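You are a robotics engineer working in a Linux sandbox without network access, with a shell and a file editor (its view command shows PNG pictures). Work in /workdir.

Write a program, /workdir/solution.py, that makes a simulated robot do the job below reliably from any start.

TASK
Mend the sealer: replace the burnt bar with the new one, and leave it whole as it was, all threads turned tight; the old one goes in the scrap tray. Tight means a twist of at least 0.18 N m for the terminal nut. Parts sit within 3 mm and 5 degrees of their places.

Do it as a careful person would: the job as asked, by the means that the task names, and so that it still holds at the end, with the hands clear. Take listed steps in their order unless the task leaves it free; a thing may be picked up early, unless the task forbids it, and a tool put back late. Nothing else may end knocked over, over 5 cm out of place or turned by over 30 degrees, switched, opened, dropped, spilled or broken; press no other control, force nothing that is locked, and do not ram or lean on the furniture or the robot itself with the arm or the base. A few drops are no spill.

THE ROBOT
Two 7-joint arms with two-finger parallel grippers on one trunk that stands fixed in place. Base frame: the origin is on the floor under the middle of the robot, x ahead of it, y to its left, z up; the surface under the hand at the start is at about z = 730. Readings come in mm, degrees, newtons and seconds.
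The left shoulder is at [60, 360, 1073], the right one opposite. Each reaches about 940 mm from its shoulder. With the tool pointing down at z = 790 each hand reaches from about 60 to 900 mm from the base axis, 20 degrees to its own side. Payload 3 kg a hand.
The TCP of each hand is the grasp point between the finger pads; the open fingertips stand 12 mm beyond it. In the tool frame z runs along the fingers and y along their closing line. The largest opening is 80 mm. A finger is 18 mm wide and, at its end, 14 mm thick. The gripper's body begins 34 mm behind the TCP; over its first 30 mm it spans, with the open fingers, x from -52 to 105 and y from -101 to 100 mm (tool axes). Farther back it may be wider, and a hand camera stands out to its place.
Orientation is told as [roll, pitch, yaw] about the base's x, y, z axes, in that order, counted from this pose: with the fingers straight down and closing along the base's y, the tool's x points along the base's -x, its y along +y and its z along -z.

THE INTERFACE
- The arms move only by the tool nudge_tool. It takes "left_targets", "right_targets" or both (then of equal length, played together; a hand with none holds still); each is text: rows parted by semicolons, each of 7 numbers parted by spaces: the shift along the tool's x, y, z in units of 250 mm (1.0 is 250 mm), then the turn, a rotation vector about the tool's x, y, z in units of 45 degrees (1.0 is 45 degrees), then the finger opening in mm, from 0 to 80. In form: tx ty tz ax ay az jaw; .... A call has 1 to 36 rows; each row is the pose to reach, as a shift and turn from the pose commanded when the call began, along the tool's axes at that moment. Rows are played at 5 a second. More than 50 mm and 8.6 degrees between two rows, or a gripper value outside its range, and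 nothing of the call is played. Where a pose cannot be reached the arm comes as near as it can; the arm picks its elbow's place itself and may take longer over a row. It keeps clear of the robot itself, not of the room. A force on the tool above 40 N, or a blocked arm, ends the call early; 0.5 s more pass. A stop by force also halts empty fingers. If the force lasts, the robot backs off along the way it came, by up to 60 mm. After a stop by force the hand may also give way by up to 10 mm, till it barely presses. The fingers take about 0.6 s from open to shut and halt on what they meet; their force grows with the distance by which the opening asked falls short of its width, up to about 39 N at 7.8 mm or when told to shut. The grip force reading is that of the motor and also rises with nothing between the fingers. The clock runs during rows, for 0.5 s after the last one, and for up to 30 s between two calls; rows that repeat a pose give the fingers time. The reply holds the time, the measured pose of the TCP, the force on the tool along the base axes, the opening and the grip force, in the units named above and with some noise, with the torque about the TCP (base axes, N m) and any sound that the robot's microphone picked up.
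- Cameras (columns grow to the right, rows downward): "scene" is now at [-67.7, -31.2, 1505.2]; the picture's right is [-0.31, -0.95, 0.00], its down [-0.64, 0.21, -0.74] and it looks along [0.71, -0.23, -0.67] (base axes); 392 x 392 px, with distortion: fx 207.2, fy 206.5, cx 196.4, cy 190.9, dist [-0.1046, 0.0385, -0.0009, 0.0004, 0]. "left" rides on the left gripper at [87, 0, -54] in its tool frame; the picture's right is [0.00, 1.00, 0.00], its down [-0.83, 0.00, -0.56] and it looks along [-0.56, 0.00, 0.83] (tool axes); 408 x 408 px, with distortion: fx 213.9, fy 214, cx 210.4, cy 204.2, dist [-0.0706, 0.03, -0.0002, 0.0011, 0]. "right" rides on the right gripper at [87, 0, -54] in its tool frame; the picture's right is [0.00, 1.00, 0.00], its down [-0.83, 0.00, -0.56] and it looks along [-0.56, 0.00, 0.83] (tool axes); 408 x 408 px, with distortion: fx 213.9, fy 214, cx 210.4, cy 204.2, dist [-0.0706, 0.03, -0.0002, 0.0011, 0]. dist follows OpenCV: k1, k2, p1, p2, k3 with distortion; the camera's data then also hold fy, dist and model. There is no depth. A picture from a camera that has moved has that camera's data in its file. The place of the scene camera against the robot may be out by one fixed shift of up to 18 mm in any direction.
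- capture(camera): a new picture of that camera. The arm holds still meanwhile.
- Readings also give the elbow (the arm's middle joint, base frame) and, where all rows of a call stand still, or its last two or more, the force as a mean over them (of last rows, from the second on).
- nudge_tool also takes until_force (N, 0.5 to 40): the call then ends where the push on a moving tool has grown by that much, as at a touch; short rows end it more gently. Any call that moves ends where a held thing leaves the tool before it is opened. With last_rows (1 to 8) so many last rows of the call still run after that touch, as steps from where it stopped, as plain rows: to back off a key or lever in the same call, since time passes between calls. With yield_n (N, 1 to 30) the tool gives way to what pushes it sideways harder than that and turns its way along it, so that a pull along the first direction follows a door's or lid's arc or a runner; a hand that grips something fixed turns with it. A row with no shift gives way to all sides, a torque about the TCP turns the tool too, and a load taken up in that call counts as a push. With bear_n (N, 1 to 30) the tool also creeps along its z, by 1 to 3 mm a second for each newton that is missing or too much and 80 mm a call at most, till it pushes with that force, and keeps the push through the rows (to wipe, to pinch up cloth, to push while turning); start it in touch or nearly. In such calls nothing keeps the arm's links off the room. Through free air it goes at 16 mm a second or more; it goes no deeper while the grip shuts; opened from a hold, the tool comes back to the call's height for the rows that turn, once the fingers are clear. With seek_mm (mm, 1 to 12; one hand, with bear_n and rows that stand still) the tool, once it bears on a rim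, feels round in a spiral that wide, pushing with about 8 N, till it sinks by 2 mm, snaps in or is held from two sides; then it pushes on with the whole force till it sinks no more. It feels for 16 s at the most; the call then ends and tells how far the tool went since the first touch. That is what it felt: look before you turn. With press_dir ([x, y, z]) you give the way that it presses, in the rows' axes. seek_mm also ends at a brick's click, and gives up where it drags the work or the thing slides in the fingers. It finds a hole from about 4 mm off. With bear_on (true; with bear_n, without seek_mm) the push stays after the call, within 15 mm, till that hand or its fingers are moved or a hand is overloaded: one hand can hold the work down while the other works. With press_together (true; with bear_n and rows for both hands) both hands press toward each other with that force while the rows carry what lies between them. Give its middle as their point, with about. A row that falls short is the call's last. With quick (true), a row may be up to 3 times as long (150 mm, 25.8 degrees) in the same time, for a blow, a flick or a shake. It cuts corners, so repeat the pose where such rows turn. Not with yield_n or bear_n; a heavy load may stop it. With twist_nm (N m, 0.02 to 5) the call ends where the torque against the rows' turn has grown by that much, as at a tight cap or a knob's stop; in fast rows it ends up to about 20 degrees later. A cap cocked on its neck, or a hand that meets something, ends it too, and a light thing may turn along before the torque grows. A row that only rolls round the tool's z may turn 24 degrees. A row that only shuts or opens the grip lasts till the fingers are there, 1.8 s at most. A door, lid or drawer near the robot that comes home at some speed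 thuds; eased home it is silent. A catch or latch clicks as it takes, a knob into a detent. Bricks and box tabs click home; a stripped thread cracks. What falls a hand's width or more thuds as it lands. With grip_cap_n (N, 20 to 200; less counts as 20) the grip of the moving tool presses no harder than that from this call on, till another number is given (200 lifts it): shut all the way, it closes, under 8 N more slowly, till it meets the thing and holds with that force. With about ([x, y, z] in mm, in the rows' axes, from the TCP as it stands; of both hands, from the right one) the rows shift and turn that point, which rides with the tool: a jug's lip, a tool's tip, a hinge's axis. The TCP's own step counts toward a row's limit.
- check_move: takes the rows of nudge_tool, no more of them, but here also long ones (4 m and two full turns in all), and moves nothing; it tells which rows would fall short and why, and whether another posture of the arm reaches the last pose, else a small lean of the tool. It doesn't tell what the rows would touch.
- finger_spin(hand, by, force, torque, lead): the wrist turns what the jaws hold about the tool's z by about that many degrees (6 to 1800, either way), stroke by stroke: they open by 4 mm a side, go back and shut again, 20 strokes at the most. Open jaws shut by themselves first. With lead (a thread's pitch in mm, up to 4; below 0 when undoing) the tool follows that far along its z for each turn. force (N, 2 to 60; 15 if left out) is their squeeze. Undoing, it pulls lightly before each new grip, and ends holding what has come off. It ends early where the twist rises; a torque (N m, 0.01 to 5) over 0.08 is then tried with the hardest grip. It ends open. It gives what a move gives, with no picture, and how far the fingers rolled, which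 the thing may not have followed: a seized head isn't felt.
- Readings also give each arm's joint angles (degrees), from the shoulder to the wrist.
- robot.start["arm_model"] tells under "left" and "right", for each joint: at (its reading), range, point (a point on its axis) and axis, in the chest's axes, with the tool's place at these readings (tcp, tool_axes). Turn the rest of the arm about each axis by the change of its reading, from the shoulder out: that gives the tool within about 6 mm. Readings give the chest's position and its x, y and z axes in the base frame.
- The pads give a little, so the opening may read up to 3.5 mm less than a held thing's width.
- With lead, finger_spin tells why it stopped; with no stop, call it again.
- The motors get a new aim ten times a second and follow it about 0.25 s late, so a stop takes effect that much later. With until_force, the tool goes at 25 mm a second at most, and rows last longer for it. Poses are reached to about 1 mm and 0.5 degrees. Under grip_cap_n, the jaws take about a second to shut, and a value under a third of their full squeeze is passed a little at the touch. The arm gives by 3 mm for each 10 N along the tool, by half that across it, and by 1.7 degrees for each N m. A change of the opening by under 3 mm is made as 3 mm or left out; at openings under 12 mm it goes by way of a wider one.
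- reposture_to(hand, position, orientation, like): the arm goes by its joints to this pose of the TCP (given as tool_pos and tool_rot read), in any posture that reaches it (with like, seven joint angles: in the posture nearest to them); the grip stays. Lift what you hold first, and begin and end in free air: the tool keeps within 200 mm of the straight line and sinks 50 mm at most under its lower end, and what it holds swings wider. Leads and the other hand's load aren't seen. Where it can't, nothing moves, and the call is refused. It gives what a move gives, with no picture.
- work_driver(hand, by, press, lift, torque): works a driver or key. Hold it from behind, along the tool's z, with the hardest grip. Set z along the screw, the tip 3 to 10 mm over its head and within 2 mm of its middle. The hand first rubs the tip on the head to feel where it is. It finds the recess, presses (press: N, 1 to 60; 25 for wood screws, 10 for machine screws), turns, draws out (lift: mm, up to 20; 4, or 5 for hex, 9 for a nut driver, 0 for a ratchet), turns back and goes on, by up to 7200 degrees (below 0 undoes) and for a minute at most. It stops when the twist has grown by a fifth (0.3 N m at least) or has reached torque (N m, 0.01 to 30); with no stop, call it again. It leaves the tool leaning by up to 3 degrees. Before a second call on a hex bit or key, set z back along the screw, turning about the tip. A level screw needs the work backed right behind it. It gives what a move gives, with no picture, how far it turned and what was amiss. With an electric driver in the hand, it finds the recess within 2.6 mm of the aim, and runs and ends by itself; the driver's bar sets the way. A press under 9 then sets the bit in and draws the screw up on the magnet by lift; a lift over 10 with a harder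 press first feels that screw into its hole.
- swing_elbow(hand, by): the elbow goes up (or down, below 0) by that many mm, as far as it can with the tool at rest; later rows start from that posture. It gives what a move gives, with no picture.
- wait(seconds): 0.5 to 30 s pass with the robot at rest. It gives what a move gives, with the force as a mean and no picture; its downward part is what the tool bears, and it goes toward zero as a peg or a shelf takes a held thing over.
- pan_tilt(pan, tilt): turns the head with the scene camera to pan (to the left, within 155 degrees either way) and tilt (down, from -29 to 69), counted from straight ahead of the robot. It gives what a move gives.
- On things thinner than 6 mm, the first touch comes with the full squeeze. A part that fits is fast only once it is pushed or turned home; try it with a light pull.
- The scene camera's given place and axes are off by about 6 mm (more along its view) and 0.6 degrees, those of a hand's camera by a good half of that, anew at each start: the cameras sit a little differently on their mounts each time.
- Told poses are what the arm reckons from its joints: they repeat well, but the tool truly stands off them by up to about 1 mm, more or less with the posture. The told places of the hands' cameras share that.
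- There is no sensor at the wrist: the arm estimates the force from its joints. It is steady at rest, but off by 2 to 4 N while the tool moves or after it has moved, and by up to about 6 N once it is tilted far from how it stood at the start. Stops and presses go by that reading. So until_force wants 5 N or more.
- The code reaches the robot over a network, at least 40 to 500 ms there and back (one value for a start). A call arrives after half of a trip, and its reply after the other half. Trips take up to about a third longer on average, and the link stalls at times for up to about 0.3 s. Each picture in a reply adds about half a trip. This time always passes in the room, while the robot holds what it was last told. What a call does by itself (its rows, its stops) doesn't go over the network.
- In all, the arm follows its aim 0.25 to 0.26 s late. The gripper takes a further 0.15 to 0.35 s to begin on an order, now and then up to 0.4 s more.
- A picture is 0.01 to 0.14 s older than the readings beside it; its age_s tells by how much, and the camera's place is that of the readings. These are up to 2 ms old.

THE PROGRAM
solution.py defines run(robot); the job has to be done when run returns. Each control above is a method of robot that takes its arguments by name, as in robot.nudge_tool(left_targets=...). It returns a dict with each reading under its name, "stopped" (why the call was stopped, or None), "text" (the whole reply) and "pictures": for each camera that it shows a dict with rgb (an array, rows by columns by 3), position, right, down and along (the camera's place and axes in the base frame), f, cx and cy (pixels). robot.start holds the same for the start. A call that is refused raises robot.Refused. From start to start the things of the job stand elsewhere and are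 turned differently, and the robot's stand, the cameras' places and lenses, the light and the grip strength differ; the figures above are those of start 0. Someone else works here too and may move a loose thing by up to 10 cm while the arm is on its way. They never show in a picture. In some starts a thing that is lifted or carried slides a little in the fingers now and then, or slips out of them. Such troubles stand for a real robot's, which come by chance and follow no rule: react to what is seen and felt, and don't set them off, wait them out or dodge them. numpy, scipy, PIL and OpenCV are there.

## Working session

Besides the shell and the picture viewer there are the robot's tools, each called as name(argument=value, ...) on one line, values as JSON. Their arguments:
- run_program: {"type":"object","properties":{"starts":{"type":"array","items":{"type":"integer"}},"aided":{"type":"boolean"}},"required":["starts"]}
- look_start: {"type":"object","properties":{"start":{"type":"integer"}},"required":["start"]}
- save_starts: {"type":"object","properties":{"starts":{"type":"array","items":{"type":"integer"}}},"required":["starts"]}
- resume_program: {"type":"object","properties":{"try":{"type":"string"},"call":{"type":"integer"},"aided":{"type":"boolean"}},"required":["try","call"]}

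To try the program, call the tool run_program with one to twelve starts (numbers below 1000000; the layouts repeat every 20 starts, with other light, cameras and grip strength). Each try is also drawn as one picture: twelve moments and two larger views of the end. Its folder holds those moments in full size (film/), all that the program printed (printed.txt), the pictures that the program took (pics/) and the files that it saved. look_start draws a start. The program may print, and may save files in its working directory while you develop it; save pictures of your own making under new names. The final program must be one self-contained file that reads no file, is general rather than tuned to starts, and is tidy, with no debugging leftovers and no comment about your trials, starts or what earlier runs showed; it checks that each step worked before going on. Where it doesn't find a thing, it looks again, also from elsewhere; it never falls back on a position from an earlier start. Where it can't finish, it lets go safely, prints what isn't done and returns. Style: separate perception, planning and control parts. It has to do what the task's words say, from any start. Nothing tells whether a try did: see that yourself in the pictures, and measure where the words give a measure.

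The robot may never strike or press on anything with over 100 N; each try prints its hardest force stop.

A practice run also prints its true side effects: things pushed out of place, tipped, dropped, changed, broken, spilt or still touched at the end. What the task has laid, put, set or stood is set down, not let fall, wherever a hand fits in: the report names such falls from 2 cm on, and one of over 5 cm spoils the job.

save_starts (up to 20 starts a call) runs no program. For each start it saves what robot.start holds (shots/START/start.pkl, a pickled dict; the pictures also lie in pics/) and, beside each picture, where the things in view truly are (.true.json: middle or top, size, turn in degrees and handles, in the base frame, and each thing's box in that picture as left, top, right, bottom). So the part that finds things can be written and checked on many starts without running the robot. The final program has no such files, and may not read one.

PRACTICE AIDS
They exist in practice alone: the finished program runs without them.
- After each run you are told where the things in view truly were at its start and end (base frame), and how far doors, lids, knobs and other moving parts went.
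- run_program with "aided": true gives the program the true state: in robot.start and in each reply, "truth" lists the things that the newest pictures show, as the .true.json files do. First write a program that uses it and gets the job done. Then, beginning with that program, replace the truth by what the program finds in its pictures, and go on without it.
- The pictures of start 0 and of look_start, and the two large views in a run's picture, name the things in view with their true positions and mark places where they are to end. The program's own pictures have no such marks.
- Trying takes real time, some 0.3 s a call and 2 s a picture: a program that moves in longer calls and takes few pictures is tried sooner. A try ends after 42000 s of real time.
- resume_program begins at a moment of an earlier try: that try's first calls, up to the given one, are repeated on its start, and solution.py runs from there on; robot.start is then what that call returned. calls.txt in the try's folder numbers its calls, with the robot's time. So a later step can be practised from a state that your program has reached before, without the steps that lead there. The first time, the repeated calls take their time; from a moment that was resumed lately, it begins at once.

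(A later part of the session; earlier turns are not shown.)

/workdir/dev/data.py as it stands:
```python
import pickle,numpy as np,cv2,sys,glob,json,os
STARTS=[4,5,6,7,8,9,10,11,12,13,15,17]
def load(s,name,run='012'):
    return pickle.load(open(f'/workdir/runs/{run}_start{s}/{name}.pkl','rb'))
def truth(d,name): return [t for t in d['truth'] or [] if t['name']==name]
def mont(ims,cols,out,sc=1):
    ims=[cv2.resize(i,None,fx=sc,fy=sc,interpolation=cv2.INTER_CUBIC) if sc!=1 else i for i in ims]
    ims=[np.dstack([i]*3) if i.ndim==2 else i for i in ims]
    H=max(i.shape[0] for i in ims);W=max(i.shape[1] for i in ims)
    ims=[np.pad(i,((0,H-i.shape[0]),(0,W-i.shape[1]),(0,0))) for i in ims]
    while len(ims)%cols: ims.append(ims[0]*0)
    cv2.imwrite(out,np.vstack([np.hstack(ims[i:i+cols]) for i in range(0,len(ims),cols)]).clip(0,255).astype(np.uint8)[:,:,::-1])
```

```bash
cd /workdir; cat src/c_find.py src/d_plan.py
```

```text
def find_rings(view, z, around, reach):
    """Centres of the nuts' brass rings that show on the plane at height z, clearest first."""
    return [place for _, place in TopView([view], 'brass', z, around, reach, 1.5).spots(RING_RADIUS, 2, 0.3)]


def fit_ring(view, centre, height_slack):
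    pose, share = fit_outline([view], 'warm', ring_outline(), Pose(centre, np.eye(3)), [5, 5, height_slack, 0, 0, 0])
    return pose.place if share > 0.6 else None


def sight_ring(view, near, reach=45.0):
    """The edges of the brass ring that shows nearest to a point, or None."""
    for centre in sorted(find_rings(view, near[2], near, reach), key=lambda centre: apart(centre, near)):
        centre = fit_ring(view, centre, 6)
        if centre is not None:
            return Edges(view, 'warm', ring_outline(), Pose(centre, np.eye(3)), 3)
    return None


def locate_ring(views, near, reach=30.0):
    """The centre of a level ring that two or more views show near a point, or None."""
    edges = [each for each in (sight_ring(view, near, reach) for view in views) if each]

    def misfit(values):
        return np.concatenate([each.misfit(Pose(near + values[:3], np.eye(3)), values[3]) for each in edges])
    if len(edges) < 2:
        return None
    slack = [20, 20, 20, BLEED]
    values = solve(misfit, slack, solve(misfit, slack))
    return near + values[:3] if fitting_share(edges, misfit(values)) > 0.6 else None


def calibrate(sightings, centres):
    """Adjust the hand camera's mount and the nuts' centres together, so that all sightings agree.

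    A sighting is the number of a nut and the edges of its ring in one picture. Gives the correction
    of the mount, the centres, and the share of the edges that fit.
    """
    def moved(values, k):
        return centres[k] + [values[7 + 2 * k], values[8 + 2 * k], 0]

    def misfit(values):
        return np.concatenate([edges.misfit(Pose(moved(values, k), np.eye(3)), values[6], edges.view.told.varied(values))
                               for k, edges in sightings])
    slack = [5, 5, 8, 0.5, 0.5, 0.5, BLEED] + [20] * 2 * len(centres)
    values = solve(misfit, slack, solve(misfit, slack))
    return NO_CHANGE.varied(values), [moved(values, k) for k in range(len(centres))], np.mean(abs(misfit(values)) < 1)


def sealer_between(inner, outer):
    """The sealer's frame: on the middle of its bed, x from the hinge toward the free end."""
    return Pose((inner + outer) / 2 - (NUT_TOP - BED_TOP) * UP, spin(heading(outer - inner)))


def find_blue(view, table, around, reach):
    """Middle of the biggest blue thing of a sealer's size, or None."""
    top = TopView([view], 'sealer', table + BODY_TOP / 2, around, reach, 4.0)
    score, pose = top.best_box(330, 100, range(0, 180, 15), 30)
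    return pose.place if score > 0.2 else None


def find_sealer_by_nuts(view, table, around):
    """The sealer's frame from two rings at the studs' spacing that have its blue body under them."""
    flanks = [(x, y, -4) for x in range(-100, 101, 20) for y in (-30, 30)]
    hinge = [(x, y, -4) for x in (-145, -160, -175) for y in (-30, 30)]
    best = (0.8, None)
    for inner, outer in itertools.permutations(find_rings(view, table + NUT_TOP, around, 320), 2):
        if abs(apart(inner, outer) - STUD_SPACING) < 14:
            frame = sealer_between(inner, outer)
            score = sum(np.mean(mean_map([view], 'sealer', frame.to_outer(points)) > 0.5) for points in (flanks, hinge))
            best = max(best, (score, frame), key=lambda pair: pair[0])
    return best[1]


def fit_bed(views, guess):
    """The sealer's frame from the outline of its grey bed, first by colour and then by brightness, or None."""
    outline, slack = box_outline(BED_LENGTH, BED_WIDTH, BED_TOP - BODY_TOP), [4, 4, 0, 0, 0, 2]
    rough, coloured = fit_outline(views, 'unblue', outline, guess, slack, (12, 6))
    frame, share = fit_outline(views, 'red', outline, rough, slack, (3, 3))
    log('bed', (frame.place - guess.place)[:2], frame.yaw - guess.yaw, frame.place, coloured, share)  #dbg
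    return frame if share > 0.5 and coloured > 0.2 else None


def find_sealer_by_bed(views, last):
    """The sealer's rough frame from the grey bed on its blue body, looked for round its last frame."""
    top = TopView(views, 'sealer', last.place[2], last.place, 280, 2.0)
    score, pose = top.best_box(BED_LENGTH, BED_WIDTH, last.yaw + np.arange(-30, 31, 2), 14, sign=-1)
    return pose if score > 0.35 else None


def fit_tray(views, guess):
    """The scrap tray's frame, on the middle of its rim, or None if it isn't near the guess."""
    pose, share = fit_outline(views, 'ruddy', box_outline(TRAY_LENGTH, TRAY_WIDTH, TRAY_RIM, corner=10), guess,
                              [10, 10, 0, 0, 0, 4], (10, 5, 3))
    log('tray', pose.place, pose.yaw, share)  #dbg
    return pose if share > 0.4 else None


def find_tray(views, table, around, reach):
    top = TopView(views, 'tray', table + TRAY_RIM / 2, around, reach, 3.0)
    score, guess = top.best_box(TRAY_LENGTH, TRAY_WIDTH + 8, range(0, 180, 4), 15)
    log('tray score', score)  #dbg
    return fit_tray(views, guess.raised(TRAY_RIM / 2)) if score > 0.3 else None


def fit_tape(views, name, guess, slack, reaches=(7, 4, 3)):
    """A bar's frame, on the middle of its taped face, and the share of the tape's outline that fits."""
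    return fit_outline(views, 'tan' if name == NEW_BAR else 'sooty', box_outline(TAPE_LENGTH, TAPE_WIDTH), guess,
                       slack, reaches)


def find_bar(views, name, table, around, reach):
    """The frame of a bar that lies or leans with its tape up, or None."""
    guesses = [TopView(views, name, table + height, around, reach, 2.5).best_box(TAPE_LENGTH, BAR_WIDTH, range(0, 180, 3), 10)
               for height in (12, 26, 48, 72, 92)]
    fits = [fit_tape(views, name, guess, [10, 10, 15, 5, 12, 5], (10, 7, 4, 3))
            for score, guess in sorted(guesses, key=lambda pair: -pair[0])[:3] if score > 0.25]
    pose, share = max(fits, key=lambda fit: fit[1], default=(None, 0))
    log('bar', name, np.array([g[0] for g in guesses]), pose and (pose.place, pose.yaw, pose.tilt), share)  #dbg
    return pose if share > 0.5 else None


# ============================================================================ planning

def yaw_range(place):
    """The yaws that the right wrist can take over a place."""
    bearing = heading(place[:2] - SHOULDER)
    return bearing - 113, bearing + 195


def hand_at(place, yaw, roll=0.0, pitch=0.0):
    return Pose(place, hand_axes(yaw, roll, pitch))


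def hand_angles(tool):
    """Yaw, roll and pitch of a tool pose, the yaw counted the way the wrist winds."""
    roll, pitch, yaw = Rotation.from_matrix(tool.axes @ FINGERS_DOWN).as_euler('xyz', degrees=True)
    return np.array([wrap(yaw, about=np.mean(yaw_range(tool.place))), roll, pitch])


def line(start, goal, step, angle_step):
    """Evenly spaced tool poses from just after `start` to `goal`."""
    first, last = hand_angles(start), hand_angles(goal)
    count = int(np.ceil(max(np.linalg.norm(goal.place - start.place) / step,
                            np.linalg.norm(last - first) / angle_step, 1) - 1e-6))
    return [hand_at(start.place + t * (goal.place - start.place), *(first + t * (last - first)))
            for t in np.linspace(0, 1, count + 1)[1:]]


def box_surface(low, high, spacing):
    steps = [np.linspace(a, b, int(np.ceil((b - a) / spacing)) + 1) for a, b in zip(low, high)]
    grid = np.stack(np.meshgrid(*steps, indexing='ij'), -1).reshape(-1, 3)
    return grid[(np.isclose(grid, low) | np.isclose(grid, high)).any(1)]


HAND_BODY = np.vstack([box_surface((-35, -103, -100), (35, 103, -34), 9),
                       box_surface((-52, -45, -110), (108, 45, -34), 12),
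                       box_surface((-60, -60, -330), (60, 60, -100), 24)])
BAR_SHAPE = box_surface((-BAR_LENGTH / 2, -BAR_WIDTH / 2, -BAR_HEIGHT), (BAR_LENGTH / 2, BAR_WIDTH / 2, 0), 8)
NUT_SHAPE = box_surface((-14, -14, -NUT_HEIGHT), (14, 14, 0), 8)
SHAPES = {OLD_BAR: BAR_SHAPE, NEW_BAR: BAR_SHAPE, NUTS[0]: NUT_SHAPE, NUTS[1]: NUT_SHAPE}


def finger_points(opening):
    pad = box_surface((-9, opening / 2, -12), (9, opening / 2 + 14, FINGERTIP), 6)
    link = box_surface((-11, opening / 2 + 4, -34), (11, opening / 2 + 24, -20), 8)
    finger = np.vstack([pad, link])
    return np.vstack([finger, finger * [1, -1, 1]])


def box(frame, low, high):
    low, high = np.array(low, float), np.array(high, float)
    return frame @ Pose((low + high) / 2, np.eye(3)), (high - low) / 2


def distances(boxes, points):
    """Each point's distance (columns) from each box (rows); below zero inside it."""
    beyond = np.array([abs(frame.to_inner(points)) - half for frame, half in boxes])
    return np.linalg.norm(np.maximum(beyond, 0), axis=-1) + np.minimum(beyond.max(-1), 0)


class Bench:
    """What is known of the things on the table, and the room that they leave."""

    def __init__(self):
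        self.table = TABLE_ROUGHLY
        self.sealer = self.tray = self.rest = None
        self.mounted = {OLD_BAR, *NUTS}
        self.loose = {}

    def stud(self, k, height=NUT_TOP):
        """A point on the axis of the inner (0) or outer (1) stud, so high over the table."""
        return self.sealer.to_outer([(k - 0.5) * STUD_SPACING, 0, height - BED_TOP])

    @property
    def front(self):
        """The level direction from the sealer toward the robot."""
        side = self.sealer.axes[:, 1]
        return -side * np.sign(side @ self.sealer.place)

    def in_tray(self, name):
        """Whether a loose part lies on the tray's floor."""
        if name not in self.loose:
            return False
        x, y, z = self.tray.to_inner(self.loose[name].to_outer(SHAPES[name])).T
        return abs(x).max() < TRAY_LENGTH / 2 + 2 and abs(y).max() < TRAY_WIDTH / 2 + 2 and z.mean() < -4

    def _sealer_boxes(self):
        """The sealer with what is mounted on it, its raised press arm, and the leaflet that leans behind it."""
        frame, bar = self.sealer, BAR_HEIGHT * bool(self.mounted & {OLD_BAR, NEW_BAR})
        press_arm = frame @ Pose([-175, 0, 40], turn([0, -10, 0]))
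        leaflet = Pose(at_height(frame.place - 50 * self.front, self.table), spin(heading(-self.front)) @ turn([0, 36, 0]))
        boxes = [box(frame, (-202, -42, -BED_TOP), (130, 42, -4)), box(frame, (-110, -49, -50), (-70, 49, -18)),
                 box(frame, (-120, -16, -4), (120, 16, 0)), box(frame, (-115, -12, 0), (115, 12, bar)),
                 box(frame, (-202, -24, -4), (-154, 24, 52)), box(press_arm, (-25, -20, 0), (20, 20, 270)),
                 box(leaflet, (0, -380, 0), (40, 600, 330))]
        for nut, x in zip(NUTS, (-STUD_SPACING / 2, STUD_SPACING / 2)):
            radius, top = (14, NUT_TOP + THREAD_LENGTH) if nut in self.mounted else (3, STUD_TOP)
            boxes.append(box(frame, (x - radius, -radius, 0), (x + radius, radius, top - BED_TOP)))
        return boxes

    def boxes(self, without=None):
        """All things on the table as boxes, but for one loose part."""
        boxes = self._sealer_boxes() if self.sealer else []
        if self.tray:
            x, y, z, wall = TRAY_LENGTH / 2, TRAY_WIDTH / 2, -TRAY_RIM, TRAY_WALL
            boxes += [box(self.tray, low, high) for low, high in (
                ((-x, -y, z), (x, y, z + TRAY_FLOOR)), ((-x, -y, z), (wall - x, y, 0)), ((x - wall, -y, z), (x, y, 0)),
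                ((-x, -y, z), (x, wall - y, 0)), ((-x, y - wall, z), (x, y, 0)))]
        if self.rest:
            boxes += [box(self.rest, (-80, -8, -REST_HEIGHT), (80, 8, 0))]
            boxes += [box(self.rest, (x - 10, -23, -REST_HEIGHT), (x + 10, 23, 0)) for x in (-70, 70)]
        return boxes + [box(frame, SHAPES[name].min(0), SHAPES[name].max(0))
                        for name, frame in self.loose.items() if name != without]

    def solids(self, without=None):
        return self.boxes(without) + [box(Pose(self.table * UP, np.eye(3)), (250, -2000, -50), (2000, 2000, 0))]

    def room(self, tools, points, without=None):
        """The least distance that points fixed to the tool keep from all things at these poses."""
        solids = self.solids(without)
        return min(distances(solids, tool.to_outer(points)).min() for tool in tools)

    def route(self, start, goal, points, margin):
        """Corner poses of the shortest way over and round all things, or None.

        A thing that is nearer than the margin at an end of the way may be as near close to that end.
        """
        solids = self.solids()
        gaps = [distances(solids, end.to_outer(points)).min(1) - 0.5 for end in (start, goal)]
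        low, back = max(start.place[2], goal.place[2]), self.front if self.sealer else -np.eye(3)[0]
        ways = [[goal]]
        for rise, out, late in itertools.product((0, 8, 20, 40, 70, 110, 160), (0, 50, 110, 190), (0, 1)):
            first, last = (Pose(at_height(end.place, low + rise), end.axes) for end in (start, goal))
            corner = Pose((last if late else first).place + out * back, (first if late else last).axes)
            ways.append([first, last, goal] if not out else
                        [first, first.shifted(out * back), corner, last.shifted(out * back), last, goal])

        def length(way):
            return sum(np.linalg.norm(b.place - a.place) for a, b in zip([start] + way, way))

        def free(pose):
            need = np.minimum(*(gap + 0.12 * apart(pose.place, end.place) for gap, end in zip(gaps, (start, goal))))
            return (distances(solids, pose.to_outer(points)).min(1) >= np.minimum(need, margin)).all()
        for way in sorted(ways, key=length):
            if all(free(pose) for a, b in zip([start] + way, way) for pose in line(a, b, 8, 6)):
                return way
        return None

    def free_spots(self, near):
        """Places on the table in front of the sealer, nearest first."""
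        spots = [at_height(self.sealer.place + along * self.sealer.axes[:, 0] + out * self.front, self.table)
                 for along in range(-240, 171, 10) for out in range(90, 341, 10)]
        return sorted((spot for spot in spots if spot[0] > 330), key=lambda spot: apart(spot, near))

    def parking(self, name, near):
        """Frame for a part on the open table, where nothing crowds it and an upright hand can take it."""
        shape, boxes = SHAPES[name], self.boxes(name)
        axes = spin(heading(-self.front)) if name in NUTS else self.sealer.axes
        for gap in (34, 24):
            for spot in self.free_spots(near):
                frame = Pose(spot - shape[:, 2].min() * UP, axes)
                if (distances(boxes, frame.to_outer(shape)).min() > gap
                        and self.room([frame @ hand_at(0 * UP, 0)], HAND_BODY, name) > 10):
                    return frame
        raise Failed(f'there is no free place for the {name}')

    def bar_grip(self, name, bar):
        """The most upright and central grip on a loose bar that has room, or None."""
        choices = itertools.product((0, -3, 3, -6, 6, -9, 9, -13, 13, -18, 18), (0, -10, 10, -20, 20, -32, 32, -45, 45),
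                                    (1.0, 3.5, 6.0))
        for roll, offset, height in sorted(choices, key=lambda c: abs(c[0]) + 0.3 * abs(c[1]) + 1.4 * c[2]):
            tool = bar @ hand_at([offset, 0, height], 0, roll)
            way = [tool, tool.raised(15), tool.raised(40)]
            if self.room(way, HAND_BODY, name) > 4 and self.room(way, finger_points(BAR_OPENING), name) > 1.2:
                return tool
        return None

    def tray_release(self, in_hand):
        """The most upright hand pose that lays the held bar on the tray's floor and has room, or None."""
        tray = Pose(self.tray.place, spin(wrap(self.tray.yaw, 180, self.sealer.yaw)))
        choices = itertools.product((0, -4, 4, -8, 8, -12, 12, -16, 16, -20, 20, -25, 25), (0, -10, 10), (0, -4, 4))
        for roll, along, across in sorted(choices, key=lambda c: abs(c[0]) + 0.4 * abs(c[1]) + abs(c[2])):
            bar = tray @ Pose([along, across, 0], turn([roll, 0, 0]))
            tool = bar @ in_hand.inverse()
            lowest = min(bar.to_outer(BAR_SHAPE)[:, 2].min(), tool.to_outer(finger_points(BAR_WIDTH))[:, 2].min())
            tool = tool.raised(self.table + TRAY_FLOOR - lowest)
            way = [tool.raised(rise) for rise in (4, 15, 40)]
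            if self.room(way, HAND_BODY) > 7 and self.room(way, finger_points(BAR_WIDTH)) > 3:
                return tool
        return None

    def stroke_range(self, k):
        """The yaws between which the hand can swing over a stud: the press arm hems in the inner one."""
        facing = heading(-self.front)
        if k == 1:
            return facing - 60, facing + 60
        lowest, highest = yaw_range(self.stud(k))
        toward_hinge = wrap(self.sealer.yaw + 180, about=facing)
        return max(lowest, toward_hinge - 22), min(highest, toward_hinge + 38)

    def nut_yaw(self, k):
        """The hand's yaw for lifting a nut off a stud and for setting it on."""
        yaws = self.stroke_range(k)
        return np.mean(yaws) if k == 1 else yaws[1]
```

```bash
cd /workdir; cat src/e_ctrl.py
```

```text
# ============================================================================ control

TWIST_STEP, FIRM_TWIST = 5.0, 0.28


class Arm:
    """One arm: its readings, and moves to poses given in the base frame."""

    def __init__(self, robot, side):
        self.robot, self.side, self.reply = robot, side, robot.start
        self.aim, self.opening = self.pose, 80.0
        self.load = self.in_hand = None

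    def read(self, name):
        return self.reply[f'{self.side}_{name}']

    @property
    def pose(self):
        roll, pitch, yaw = self.read('tool_rot')
        return hand_at(self.read('tool_pos'), yaw, roll, pitch)

    @property
    def width(self):
        return self.read('width')

    def note(self, reply):
        self.reply = reply
        if self.load and (self.width < 5 or 'left the tool' in (reply['stopped'] or '')):
            name, self.load = self.load, None
            raise Setback(f'the {name} slipped out of the fingers')

    def play(self, rows, **options):
        """Play rows of (tool pose, opening). Tells whether they ran to their end."""
        for first in range(0, len(rows), 36):
            part, back = rows[first:first + 36], self.aim.inverse()
            steps = [(back @ pose, opening) for pose, opening in part]
            text = '; '.join(' '.join(f'{value:.5f}' for value in (*step.place / 250, *turn_vector(step.axes) / 45, opening))
                             for step, opening in steps)
            self.reply = reply = self.robot.nudge_tool(**{f'{self.side}_targets': text}, **options)
            self._follow([self.aim] + [pose for pose, _ in part], reply['stopped'])
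            self.opening = part[-1][1]
            self.note(reply)
            if reply['stopped']:
                return False
        return True

    def _follow(self, path, stopped):
        """Keep track of the commanded pose. After a stop it lies on the path, as far as the tool got."""
        def gap(pose):
            step = pose.inverse() @ now
            return np.concatenate([step.place, turn_vector(step.axes)])
        now = self.pose
        self.aim = path[-1]
        if stopped:
            self.aim = min((pose for a, b in zip(path, path[1:]) for pose in [a] + line(a, b, 0.2, 0.5)),
                           key=lambda pose: np.linalg.norm(gap(pose)))
        error = gap(self.aim)
        if np.linalg.norm(error[:3]) > 4 or np.linalg.norm(error[3:]) > 2.5:
            self.aim = now
        elif not stopped and np.linalg.norm(self.read('force')) < 4:
            self.aim = self.aim.varied(0.4 * error)

    def move(self, *corners, opening=None, step=12.0, **options):
        """Go straight from corner to corner, pausing at each. Tells whether the tool got there."""
        opening = self.opening if opening is None else opening
        poses = [pose for a, b in zip((self.aim,) + corners, corners) for pose in line(a, b, step, 8.0) + [b]]
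        return self.play([(pose, opening) for pose in poses[:-1]], **options)

    def feel(self, goal, step=4.0, force=8.0):
        """Go to a pose slowly. Tells whether a touch ended the move."""
        return not self.move(goal, step=step, until_force=force)

    def approach(self, goal, tolerance=0.3):
        """Go to a pose slowly, touching nothing, and trim until the measured place agrees with it."""
        if self.feel(goal):
            raise Setback('the hand touched something where it expected room')
        for _ in range(4):
            if apart(self.pose.place, goal.place) > tolerance:
                self.move(goal)

    def seek(self):
        """Bear down lightly and feel round till the held part sinks."""
        self.play([(self.aim, self.opening)] * 2, bear_n=8, seek_mm=4)
        self.aim = self.pose

    def set_opening(self, opening):
        self.load = None
        self.play([(self.aim, opening)] * 2)

    def grip(self, name, frame, widths):
        """Shut the fingers on a part that is thought to stand at a frame."""
        self.set_opening(0.0)
        if not widths[0] < self.width < widths[1]:
            raise Setback(f'the fingers missed the {name}')
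        self.load, self.in_hand = name, self.pose.inverse() @ frame

    def strokes(self, centre, yaws, count, feed):
        """Turn a nut by gripping, swinging from one yaw to the other, opening and swinging back."""
        rows, now = [], self.aim
        for k in range(count):
            ready = hand_at(centre + k * feed * UP, yaws[0])
            rows += [(now, 35.0)] + [(pose, 35.0) for pose in line(Pose(ready.place, now.axes), ready, 1, 23)]
            now = hand_at(ready.place + feed * UP, yaws[1])
            rows += [(ready, 0.0)] + [(pose, 0.0) for pose in line(ready, now, 1, 23)]
        self.load = None
        if not self.play(rows):
            raise Setback('the hand was stopped while it turned a nut')

    def tighten(self, centre, yaws, most):
        """Turn a nut in small steps till the twist, read at rest, has grown enough. Tells whether it has."""
        twists, steps = [], np.arange(yaws[0] - TWIST_STEP, yaws[1], -TWIST_STEP)
        while len(twists) * TWIST_STEP < most:
            self.strokes(centre, (yaws[0], yaws[0]), 1, 0.0)
            for yaw in steps:
                self.play([(hand_at(centre, yaw), 0.0)])
                twists.append(self.read('ft_torque')[2])
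                if len(twists) > 3 and np.mean(twists[-3:]) > min(np.median(twists[:-3]), 0.2) + FIRM_TWIST:
                    log('tight', len(twists), np.median(twists), np.std(twists[:-6]), np.max(twists[:-6] or [0]), np.array(twists[-8:]))  #dbg
                    return True
        log('not tight', np.array(twists[-30:]))  #dbg
        return False


class Hand:
    """The right arm with its camera, moving among the things on the bench."""

    def __init__(self, robot, bench):
        self.robot, self.bench, self.arm = robot, bench, Arm(robot, 'right')
        self.correction, self.mounts = NO_CHANGE, []

    def _load_points(self):
        return self.arm.in_hand.to_outer(SHAPES[self.arm.load])

    def travel(self, goal, opening=None):
        """Go to a pose by a free way. Empty fingers take the given opening."""
        arm, bench = self.arm, self.bench
        if opening is not None and not arm.load:
            arm.opening = opening
        points = [HAND_BODY, finger_points(max(arm.width, arm.opening))] + ([self._load_points()] if arm.load else [])
        way = bench.route(arm.aim, goal, np.vstack(points), 12.0) or bench.route(arm.aim, goal, np.vstack(points), 5.0)
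        if way is None:
            raise Setback('there is no free way for the hand')
        high = min(arm.aim.place[2], goal.place[2]) > bench.table + 240
        if not arm.move(*way, step=25.0 if high else 12.0):
            raise Setback('the hand met something on its way')

    def look(self, stand=None, opening=None):
        """A view from the hand's camera, taken where it is or after going to a stand."""
        if stand is not None:
            self.travel(stand, opening)
        picture = self.robot.capture(camera='right')['pictures']['right']
        told = camera_pose(picture)
        self.mounts.append(self.arm.pose.inverse() @ told)
        return View(picture, self.correction, told @ mean_pose(self.mounts).inverse(), self.arm.width)

    def look_past_load(self, stand):
        view = self.look(stand, 80.0)
        if self.arm.load:
            view.hide(view.tool.to_outer(self._load_points() * [1, 1.25, 1]))
        return view
```

```bash
cd /workdir; cat src/f_job.py
```

```text
# ============================================================================ the job

# Stands for looking over the bench, round by round: along the sealer, in front of it, yaw, pitch.
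SURVEY_ROUNDS = (((-130, 170, 0, 10), (110, 170, 0, 10), (0, 70, 0, 25)),
                 ((-260, 210, 15, 10), (-40, 280, 0, 15), (220, 200, -10, 10)),
                 ((-60, 130, 40, 20), (60, 130, -40, 20), (-80, 220, 0, 30)))


class Surveyor:
    """Moves the camera to find things, and notes them on the bench."""

    def __init__(self, hand):
        self.hand, self.arm, self.bench = hand, hand.arm, hand.bench

    def over_sealer(self, along, height, yaw, out=0.0, pitch=0.0):
        """A hand pose over the sealer's middle line, or so far out in front. Yaw 0 faces the sealer."""
        bench = self.bench
        place = bench.sealer.to_outer([along, 0, height - BED_TOP]) + out * bench.front
        return hand_at(place, heading(-bench.front) + yaw, 0, pitch)

    def find_sealer(self):
        bench = self.bench
        scene = View(self.hand.robot.capture(camera='scene')['pictures']['scene'])
        blue = find_blue(scene, bench.table, (620, -100), 450)
        stands = [(x, y) for x in (450, 380) for y in (-180, -330, -30)]
        if blue is not None:
            stands = [(blue[0] - back, blue[1] + aside) for back, aside in ((175, 10), (175, 60), (220, -30))] + stands
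        for x, y in stands:
            view = self.hand.look(hand_at((x, y, bench.table + 300), 0), 80.0)
            sealer = find_sealer_by_nuts(view, bench.table, (x + 150, y))
            if sealer:
                bench.sealer = sealer
                return
        raise Failed('the sealer with its two nuts was not found')

    def calibrate(self):
        """Look at the nuts from several sides and touch one: gives the camera's mount and the sealer's frame."""
        hand, arm, bench, sightings = self.hand, self.arm, self.bench, []

        def sight(along, rise, yaw, *nuts):
            view = hand.look(self.over_sealer(along, NUT_TOP + rise, yaw), 60.0)
            sightings.extend((k, edges) for k in nuts for edges in [sight_ring(view, bench.stud(k))] if edges)

        def adjust(least):
            if len(sightings) < least:
                raise Setback('the nuts were not seen well enough')
            correction, centres, share = calibrate(sightings, [bench.stud(0), bench.stud(1)])
            log('calibrated', len(sightings), share, apart(*centres), correction.place, sealer_between(*centres).place, sealer_between(*centres).yaw)  #dbg
            if share < 0.7:
                raise Setback('the views of the nuts do not agree')
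            hand.correction, bench.sealer = correction, sealer_between(*centres)

        sight(0, 80, 0, 0, 1)
        adjust(2)
        sight(100, 35, 0, 1)
        sight(-13, 45, 90, 0)
        sight(100, 35, 90, 1)
        adjust(4)
        arm.set_opening(0.0)
        on_nut = self.over_sealer(100, NUT_TOP + FINGERTIP, 90)
        if arm.feel(on_nut.raised(10)) or not arm.feel(on_nut.raised(-10), step=1.0, force=6.0):
            raise Setback('the nut was not felt where it was seen')
        rise = arm.pose.place[2] - on_nut.place[2]
        bench.table, bench.sealer = bench.table + rise, bench.sealer.raised(rise)
        arm.move(arm.aim.raised(10))
        arm.set_opening(60.0)
        sight(100, 5, 90, 1)
        sight(100, 5, -30, 1)
        sight(13, 45, -80, 1)
        sight(-100, 5, -75, 0)
        adjust(6)

    def measure_sealer(self):
        """Measure the sealer's frame afresh, from close above both ends of its bed."""
        bench = self.bench
        views = [self.hand.look(self.over_sealer(along, BED_TOP + 62, yaw), 60.0) for along, yaw in ((25, -85), (-25, 90))]
        frame = fit_bed(views, bench.sealer) or fit_bed(views, find_sealer_by_bed(views, bench.sealer) or bench.sealer)
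        if frame is None:
            raise Setback('the bed of the sealer was not seen')
        bench.sealer = frame

    def sight_nut(self, k):
        """The centre of the ring of the nut on a stud, from both ends of the hand's swing there."""
        hand, arm, bench = self.hand, self.arm, self.bench
        place = bench.stud(k, NUT_TOP + THREAD_LENGTH + 4)
        yaws = sorted(bench.stroke_range(k), key=lambda yaw: abs(yaw - hand_angles(arm.aim)[0]))
        if apart(arm.aim.place, place) > 5:
            hand.travel(hand_at(place + 18 * UP, yaws[0]), NUT_OPENING)
        views = []
        for yaw in yaws:
            arm.opening = NUT_OPENING
            if arm.feel(hand_at(place, yaw)):
                raise Setback('the hand touched something over the stud')
            views.append(hand.look())
        centre = locate_ring(views, bench.stud(k, NUT_TOP + THREAD_LENGTH / 2))
        log('nut on stud', k, centre is not None and centre - bench.stud(k))  #dbg
        if centre is None or apart(centre, place) > 7:
            raise Setback(f'the {NUTS[k]} was not seen on its stud')
        return centre

    def survey(self):
        """Look over the bench, from more and more sides, till all things are found."""
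        views, height = [], 170 if self.arm.load else 290
        for stands in SURVEY_ROUNDS:
            views += [self.hand.look_past_load(self.over_sealer(along, height, yaw, out, pitch))
                      for along, out, yaw, pitch in stands]
            missing = self._note_things(views)
            if not missing:
                return
        raise Failed(f'not found: {", ".join(missing)}')

    def _note_things(self, views):
        """Note where the views show the things. Gives the names of those that they don't show."""
        bench, missing = self.bench, []
        sealer = find_sealer_by_bed(views, bench.sealer)
        log('sealer by bed', sealer and (sealer.place - bench.sealer.place, sealer.yaw))  #dbg
        if sealer and apart(sealer.place, bench.sealer.place) > 20:
            bench.sealer = sealer
        middle = bench.sealer.place + 150 * bench.front
        tray = find_tray(views, bench.table, middle, 450)
        bench.tray = tray or bench.tray
        if tray is None:
            missing.append('scrap tray')
        for name in {OLD_BAR, NEW_BAR} - bench.mounted - {self.arm.load}:
            frame = find_bar(views, name, bench.table, middle, 400)
            if frame is None:
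                missing.append(name)
                continue
            bench.loose[name] = frame
            if name == NEW_BAR and bench.rest is None:
                bench.rest = Pose(at_height(frame.place, bench.table + REST_HEIGHT), spin(frame.yaw))
        rings = [place for _, place in TopView(views, 'brass', bench.table + NUT_HEIGHT, middle, 330, 1.5).spots(RING_RADIUS, 2, 0.3)]
        log('rings', rings)  #dbg
        for name in set(NUTS) - bench.mounted - {self.arm.load}:
            if name not in bench.loose:
                missing.append(name)
        return missing


class Job:
    """The steps of the repair. Each can be begun again from whatever state a setback has left."""

    def __init__(self, robot):
        self.bench = Bench()
        self.hand = Hand(robot, self.bench)
        self.arm, self.surveyor = self.hand.arm, Surveyor(self.hand)
        self.seats, self.tight = {}, set()

    # ---- loose parts

    def set_down(self, tool, opening, early):
        """Lower the held part till it rests, let go and rise. It may rest so much earlier than planned."""
        arm = self.arm
        self.hand.travel(tool.raised(early + 8))
        touched = arm.feel(tool.raised(-5), step=1.5, force=6.0)
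        log('set down', arm.load, touched, arm.pose.place - tool.place)  #dbg
        if arm.pose.place[2] > tool.place[2] + early:
            raise Setback(f'something is in the way of the {arm.load}')
        self.bench.loose[arm.load] = arm.pose @ arm.in_hand
        arm.set_opening(opening)
        arm.move(tool.raised(30))

    def park(self):
        """Set the held part down on the open table."""
        arm, name = self.arm, self.arm.load
        frame = self.bench.parking(name, arm.aim.place)
        self.set_down(frame @ arm.in_hand.inverse(), NUT_OPENING if name in NUTS else BAR_OPENING, 7)
        self.bench.loose[name] = frame

    def fetch_nut(self, name):
        arm, bench = self.arm, self.bench
        nut = bench.loose[name]
        view = self.hand.look(hand_at(nut.place + 28 * UP, nut.yaw), NUT_OPENING)
        centre = next((fit_ring(view, ring, 0) for ring in find_rings(view, nut.place[2], nut.place, 25)), None)
        if centre is None:
            raise Setback(f'the {name} is not where it was')
        arm.approach(hand_at(at_height(centre, bench.table + NUT_GRIP_HEIGHT), nut.yaw))
        arm.grip(name, Pose(centre, nut.axes), NUT_WIDTHS)
        del bench.loose[name]
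        arm.move(arm.aim.raised(12))

    def fetch_bar(self, name):
        arm, bench = self.arm, self.bench
        bar = bench.loose[name]
        if abs(wrap(bar.yaw - bench.sealer.yaw)) > 90:
            bar = bar.varied([0, 0, 0, 0, 0, 180])
        tool = bench.bar_grip(name, bar)
        if tool is None:
            raise Failed(f'the {name} lies where the hand cannot take it')
        view = self.hand.look(tool.raised(40), BAR_OPENING)
        bar, share = fit_tape([view], name, bar, [4, 4, 2, 2, 1, 2], (16, 8, 4, 3))
        log('bar at', bar.place, bar.yaw, bar.tilt, share)  #dbg
        tool = bench.bar_grip(name, bar)
        if share < 0.6 or tool is None:
            raise Setback(f'the {name} is not where it was')
        arm.move(tool.raised(35))
        arm.approach(tool, 0.6)
        arm.grip(name, bar, BAR_WIDTHS)
        del bench.loose[name]
        arm.move(arm.aim.raised(12))

    # ---- taking apart

    def unscrew(self, k):
        """Turn a nut off its stud and lift it."""
        arm, bench = self.arm, self.bench
        yaws = bench.stroke_range(k)
        feed = PITCH * (yaws[1] - yaws[0]) / 360
        top = self.surveyor.sight_nut(k)
        free = self.seats.setdefault(k, top[2]) + THREAD_LENGTH
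        arm.approach(hand_at(top - 0.5 * UP, hand_angles(arm.aim)[0]))
        arm.strokes(top - 0.5 * UP, yaws, int(np.ceil((max(free - top[2], 0) + 0.7) / feed)), feed)
        arm.set_opening(NUT_OPENING)
        top = self.surveyor.sight_nut(k)
        yaw = bench.nut_yaw(k)
        arm.approach(hand_at(top - UP, yaw))
        arm.grip(NUTS[k], Pose(top, spin(yaw)), NUT_WIDTHS)
        bench.mounted.remove(NUTS[k])
        if arm.feel(arm.aim.raised(14), step=2.0, force=6.0):
            arm.set_opening(NUT_OPENING)
            bench.mounted.add(NUTS[k])
            raise Setback(f'the {NUTS[k]} is not off its thread')

    def take_off_nut(self, k):
        if NUTS[k] in self.bench.mounted:
            self.unscrew(k)
        if self.arm.load:
            self.park()

    def lift_old_bar(self):
        arm, bench = self.arm, self.bench
        self.surveyor.measure_sealer()
        bar = bench.sealer.raised(BAR_HEIGHT)
        tool = bar @ hand_at(3.8 * UP, 0)
        self.hand.travel(tool.raised(25), BAR_OPENING)
        arm.approach(tool)
        arm.grip(OLD_BAR, bar, BAR_WIDTHS)
        bench.mounted.remove(OLD_BAR)
        if arm.feel(tool.raised(31), step=3.0, force=10.0):
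            arm.feel(tool, step=2.0)
            arm.set_opening(BAR_OPENING)
            bench.mounted.add(OLD_BAR)
            raise Setback('the burnt bar is stuck on the studs')

    def lay_in_tray(self):
        arm, bench = self.arm, self.bench
        for _ in range(2):
            tool = bench.tray_release(arm.in_hand)
            if tool is None:
                raise Failed('the hand has no room over the scrap tray')
            if apart(tool.place, arm.aim.place) < 75:
                break
            stand = tool.shifted(70 * UP + 25 * bench.front - 45 * bench.sealer.axes[:, 0])
            tray = fit_tray([self.hand.look_past_load(stand)], bench.tray)
            if tray is None:
                raise Setback('the scrap tray is not where it was')
            bench.tray = tray
        self.set_down(tool, 31.0, 13)

    def scrap_old_bar(self):
        bench = self.bench
        if OLD_BAR in bench.mounted:
            self.lift_old_bar()
        elif bench.in_tray(OLD_BAR):
            return
        elif not self.arm.load:
            self.fetch_bar(OLD_BAR)
        self.lay_in_tray()
        self.surveyor.survey()
        if not bench.in_tray(OLD_BAR):
            raise Setback('the burnt bar does not lie in the scrap tray')

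    # ---- putting together

    def see_bar_in_hand(self):
        """Measure how the new bar sits between the fingers. Gives the angle by which it has tipped."""
        view, before = self.hand.look(), self.arm.in_hand
        frame, share = fit_tape([view], NEW_BAR, view.tool @ before, [4, 1, 3, 3, 4, 1], (24, 10, 4, 3))
        log('bar in hand', view.tool.to_inner(frame.place), turn_vector(FINGERS_DOWN @ view.tool.axes.T @ frame.axes), share)  #dbg
        if share < 0.7:
            self.arm.move(self.arm.aim.raised(15))
            self.park()
            raise Setback('the new bar was not seen well between the fingers')
        self.arm.in_hand = view.tool.inverse() @ frame
        return (before.inverse() @ self.arm.in_hand).tilt

    def thread_bar_on_studs(self):
        """Bring both holes of the held bar over the studs. Gives the hand's pose that would seat it."""
        arm, seat, depth = self.arm, self.bench.sealer.raised(BAR_HEIGHT), STUD_TOP - BED_TOP
        self.see_bar_in_hand()
        self.hand.travel(seat.raised(depth + 10) @ arm.in_hand.inverse())
        for along, across in ((0, 0), (0, 0), (0.9, 0), (-0.9, 0), (0, 0.9), (0, -0.9)):
            self.see_bar_in_hand()
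            tool = seat.varied([along, across, 0, 0, 0, 0]) @ arm.in_hand.inverse()
            arm.move(tool.raised(depth + 5))
            arm.approach(tool.raised(depth + 2))
            touched = arm.feel(tool.raised(depth - 5), step=1.0, force=6.0)
            log('bar try', along, across, touched, seat.to_inner((arm.pose @ arm.in_hand).place))  #dbg
            if not touched and self.see_bar_in_hand() < 1.0:
                return tool
            arm.move(tool.raised(depth + 8))
        self.park()
        raise Setback('the new bar did not go on the studs')

    def fit_new_bar(self):
        arm, bench = self.arm, self.bench
        if NEW_BAR not in bench.mounted:
            if not arm.load:
                self.surveyor.measure_sealer()
                self.fetch_bar(NEW_BAR)
            tool = self.thread_bar_on_studs()
            arm.feel(tool.raised(-2), step=1.5, force=9.0)
            log('seated', arm.pose.place - tool.place)  #dbg
            arm.set_opening(BAR_OPENING)
            bench.mounted.add(NEW_BAR)
            arm.move(tool.raised(35))
        seat = bench.sealer.raised(BAR_HEIGHT)
        view = self.hand.look(seat.raised(40) @ hand_at(0 * UP, 0), 60.0)
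        frame, share = fit_tape([view], NEW_BAR, seat, [2, 2, 4, 0, 3, 1], (12, 6, 3))
        log('lies', seat.to_inner(frame.place), frame.tilt, share)  #dbg
        if share < 0.6 or np.linalg.norm(frame.place - seat.place) > 3 or frame.tilt > 1.5:
            bench.mounted.remove(NEW_BAR)
            raise Setback('the new bar does not lie flat on the bed')

    def set_nut_on_stud(self, k):
        arm, bench = self.arm, self.bench
        on_tip = Pose(bench.stud(k, STUD_TOP + NUT_HEIGHT), spin(bench.nut_yaw(k)))
        view = self.hand.look(on_tip.raised(10) @ arm.in_hand.inverse())
        expected = (view.tool @ arm.in_hand).place
        centre = next((fit_ring(view, ring, 3) for ring in find_rings(view, expected[2], expected, 15)), None)
        log('nut in hand', arm.in_hand.place, centre is not None and view.tool.to_inner(centre))  #dbg
        if centre is not None:
            arm.in_hand = Pose(view.tool.to_inner(centre), arm.in_hand.axes)
            tool = on_tip @ arm.in_hand.inverse()
            arm.approach(tool.raised(4))
            arm.seek()
            log('seek', arm.pose.place - tool.place)  #dbg
            if arm.pose.place[2] < tool.place[2] - 4 and apart(arm.pose.place, tool.place) < 6:
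                arm.set_opening(NUT_OPENING)
                bench.mounted.add(NUTS[k])
                return
            arm.move(tool.raised(12))
        self.park()
        raise Setback(f'the {NUTS[k]} did not go on its stud')

    def screw_down(self, k):
        arm = self.arm
        yaws = self.bench.stroke_range(k)[::-1]
        feed, last = PITCH * (yaws[0] - yaws[1]) / 360, np.inf
        while True:
            top = self.surveyor.sight_nut(k)
            count = int(min(top[2] - self.seats[k] - 0.8, 3.0) / feed)
            if top[2] > last:
                raise Setback(f'the {NUTS[k]} does not go down its thread')
            arm.approach(hand_at(top - 0.5 * UP, hand_angles(arm.aim)[0]))
            if count < 1:
                break
            arm.strokes(top - 0.5 * UP, yaws, count, -feed)
            arm.set_opening(NUT_OPENING)
            last = top[2] - count * feed + 1.5
        firm = arm.tighten(top - UP, yaws, 2.2 * 360)
        arm.set_opening(NUT_OPENING)
        if not firm or abs(self.surveyor.sight_nut(k)[2] - self.seats[k]) > 1.2:
            raise Setback(f'the {NUTS[k]} is not tight')
        self.tight.add(k)
        arm.move(arm.aim.raised(18))

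    def fit_nut(self, k):
        if NUTS[k] not in self.bench.mounted:
            if not self.arm.load:
                self.surveyor.measure_sealer()
                self.fetch_nut(NUTS[k])
            self.set_nut_on_stud(k)
        self.screw_down(k)

    # ---- the whole

    def get_ready(self):
        self.surveyor.find_sealer()
        self.surveyor.calibrate()
        self.surveyor.measure_sealer()  #dbg
        self.surveyor.survey()

    def clear_hand(self):
        """Rise out of whatever the hand is in."""
        arm = self.arm
        if not arm.load:
            arm.set_opening(max(arm.width, NUT_OPENING))
        arm.feel(arm.aim.raised(25), force=12.0)

    def attempt(self, step, *arguments, tries=6):
        """Do a step. After a setback, look over the bench and take the step up again."""
        for number in range(tries):
            try:
                if number:
                    self.clear_hand()
                    if self.bench.tray:
                        self.surveyor.survey()
                return step(*arguments)
            except Setback as setback:
                print(f'Setback: {setback}.')
        raise Failed('trying again did not help')

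    def mend(self):
        left = Arm(self.hand.robot, 'left')
        left.move(Pose([420, 330, 1080], left.aim.axes), step=30.0)
        self.attempt(self.get_ready)
        for k in (0, 1):
            self.attempt(self.take_off_nut, k)
        self.attempt(self.scrap_old_bar)
        self.attempt(self.fit_new_bar)
        for k in (1, 0):
            self.attempt(self.fit_nut, k)
        self.surveyor.survey()


def run(robot):
    Job(robot).mend()
```

```bash
cd /workdir; cat dev/shim.py dev/build.sh dev/common.py; ls runs | tail -20; ls dev
```

```text
# ---- development only
import pickle as _pickle, traceback as _tb, sys as _sys
np.set_printoptions(precision=2, suppress=True, linewidth=220)
_print = print
def _fmt(x):
    if isinstance(x, (float, np.floating)): return '%.2f' % x
    if isinstance(x, (tuple, list)): return '(' + ' '.join(_fmt(y) for y in x) + ')'
    return str(x)
def log(*a): _print('   #', *[_fmt(x) for x in a], file=_S.log, flush=True)
def print(*a):
    _print('[%d %.0fs]' % (_S.n, _S.last['time_s']), *a); log('!!', *a)
class _Spy:
    def __init__(s, robot):
        s._r = robot; s.start = robot.start; s.Refused = robot.Refused; s.n = 0; s.log = open('trace.txt', 'w'); s.job = None; s.last = robot.start; s.hook = None
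    def __getattr__(s, name):
        f = getattr(s._r, name)
        def call(**kw):
            fr = _sys._getframe(1); names = []
            while fr is not None and len(names) < 9:
                if fr.f_code.co_name not in ('play', 'move', 'call', 'run', '_run', 'mend', 'attempt', '<listcomp>', '<genexpr>', '<module>') and fr.f_code.co_filename == call.__code__.co_filename: names.append(fr.f_code.co_name)
                fr = fr.f_back
            if s.hook and name == 'nudge_tool': kw = s.hook(kw, names) or kw
            r = f(**kw)
            if name == 'check_move': return r
            s.n += 1; full = r
            if name == 'capture': r = dict(s.last, **{k: r.get(k) for k in ('pictures', 'truth', 'stopped')}, text='')
            s.last = r
            opt = {k: v for k, v in kw.items() if 'targets' not in k}
            st = (r.get('stopped') or '').split('; the comm')[0][-70:]
            known = ('time_s', 'left_', 'right_', 'chest', 'head pan', 'right joints', 'left joints', 'stopped')
            x = [l[:200] for l in r['text'].split('\n') if l and not l.startswith(known)]
            _print(s.n, '%.1f' % r['time_s'], name[:5], '<'.join(names[:4]), opt or '', r['right_tool_pos'], r['right_tool_rot'], 'F', r['right_force'], 'T', r['right_ft_torque'][2], 'w', r['right_width'], st, x or '', file=s.log, flush=True)
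            if name == 'capture':
                j = s.job; P = lambda p: p and (p.place, p.axes); ro, pi, ya = r['right_tool_rot']
                _pickle.dump(dict(pic=r['pictures'][kw['camera']], p=np.array(r['right_tool_pos']), R=hand_axes(ya, ro, pi),
                                  w=r['right_width'], truth=r.get('truth'), corr=j and P(j.hand.correction), table=j and j.bench.table,
                                  sealer=j and P(j.bench.sealer), who=names, tray=j and P(j.bench.tray), rest=j and P(j.bench.rest), mounted=j and set(j.bench.mounted),
                                  loose=j and {k: P(v) for k, v in j.bench.loose.items()}, load=j and j.arm.load, in_hand=j and P(j.arm.in_hand)), open('c%03d.pkl' % s.n, 'wb'))
            return full
        return call
_run = run
_init = Job.__init__
def _spy_init(self, robot):
    _init(self, robot); robot.job = self
Job.__init__ = _spy_init
def run(robot):
    global _S
    _S = _Spy(robot)
    try:
        globals().get('_experiment', _run)(_S)
    except Exception:
        print(_tb.format_exc()[-330:]); log(_tb.format_exc())
#!/bin/bash
# build.sh final | dev [extra files]
cd /workdir
if [ "$1" = final ]; then cat src/[a-g]_*.py | grep -v '#dbg$' > solution.py; else shift; cat src/[a-g]_*.py dev/shim.py "$@" > solution.py; fi
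python3 -m py_compile solution.py && wc -l solution.py; python3 -m pyflakes solution.py 2>/dev/null
import sys; sys.path.insert(0,'/workdir/dev')
from data import *
log=lambda *a: None
for f in sorted(glob.glob('/workdir/src/[a-d]_*.py')): exec(compile(open(f).read(),f,'exec'))
np.set_printoptions(precision=2,suppress=True,linewidth=170)
def V(s,n,corr=NO_CHANGE,run='012',op=80):
    d=load(s,n,run); v=View(d['pic'],corr,Pose(d['p'],d['R']),op); v.rgb=d['pic']['rgb']; return v
def draw(v,name,outline,pose,sc=2,reach=2):
    im=cv2.resize((255*(v.rgb/255.)**.7).astype(np.uint8),None,fx=sc,fy=sc,interpolation=cv2.INTER_CUBIC)
    im[cv2.resize(v.maps['clear'],None,fx=sc,fy=sc)<.5,2]=160
    e=Edges(v,name,outline,pose,reach); m=e.misfit(pose)
    for p in v.project(pose.to_outer(outline(pose.to_inner(v.camera.place))[0])): cv2.circle(im,tuple(((p+.5)*sc-.5).round().astype(int).tolist()),1,(255,0,0),-1)
    for p,r in zip(e.pixels,m): cv2.circle(im,tuple(((p+.5)*sc-.5).round().astype(int).tolist()),1,(0,255,0) if abs(r)<1 else (255,255,0),-1)
    return im
def C(run,n):
    d=pickle.load(open(f'/workdir/runs/{run}/c{n:03d}.pkl','rb'))
    corr=Pose(*d['corr']) if d['corr'] else NO_CHANGE
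    hand=d['pic']['rgb'].shape[0]>400
    v=View(d['pic'],corr,Pose(d['p'],d['R']) if hand else None,d['w']); v.rgb=d['pic']['rgb']; v.d=d; v.table=d['table']; v.S=Pose(*d['sealer']) if d['sealer'] else None; v.who=d['who']
    return v
def caps(run): return sorted(int(os.path.basename(f)[1:-4]) for f in glob.glob(f'/workdir/runs/{run}/c[0-9]*.pkl'))
013_start0
013_start1
013_start9
014_start0
015_start1
015_start13
015_start17
015_start19
015_start3
015_start5
015_start8
015_start9
016_start1
017_start9
018_start5
019_start1
020_start13
020_start17
020_start3
020_start5
build.sh
common.py
data.py
lib0.py
lib1.py
mont.py
shim.py
```

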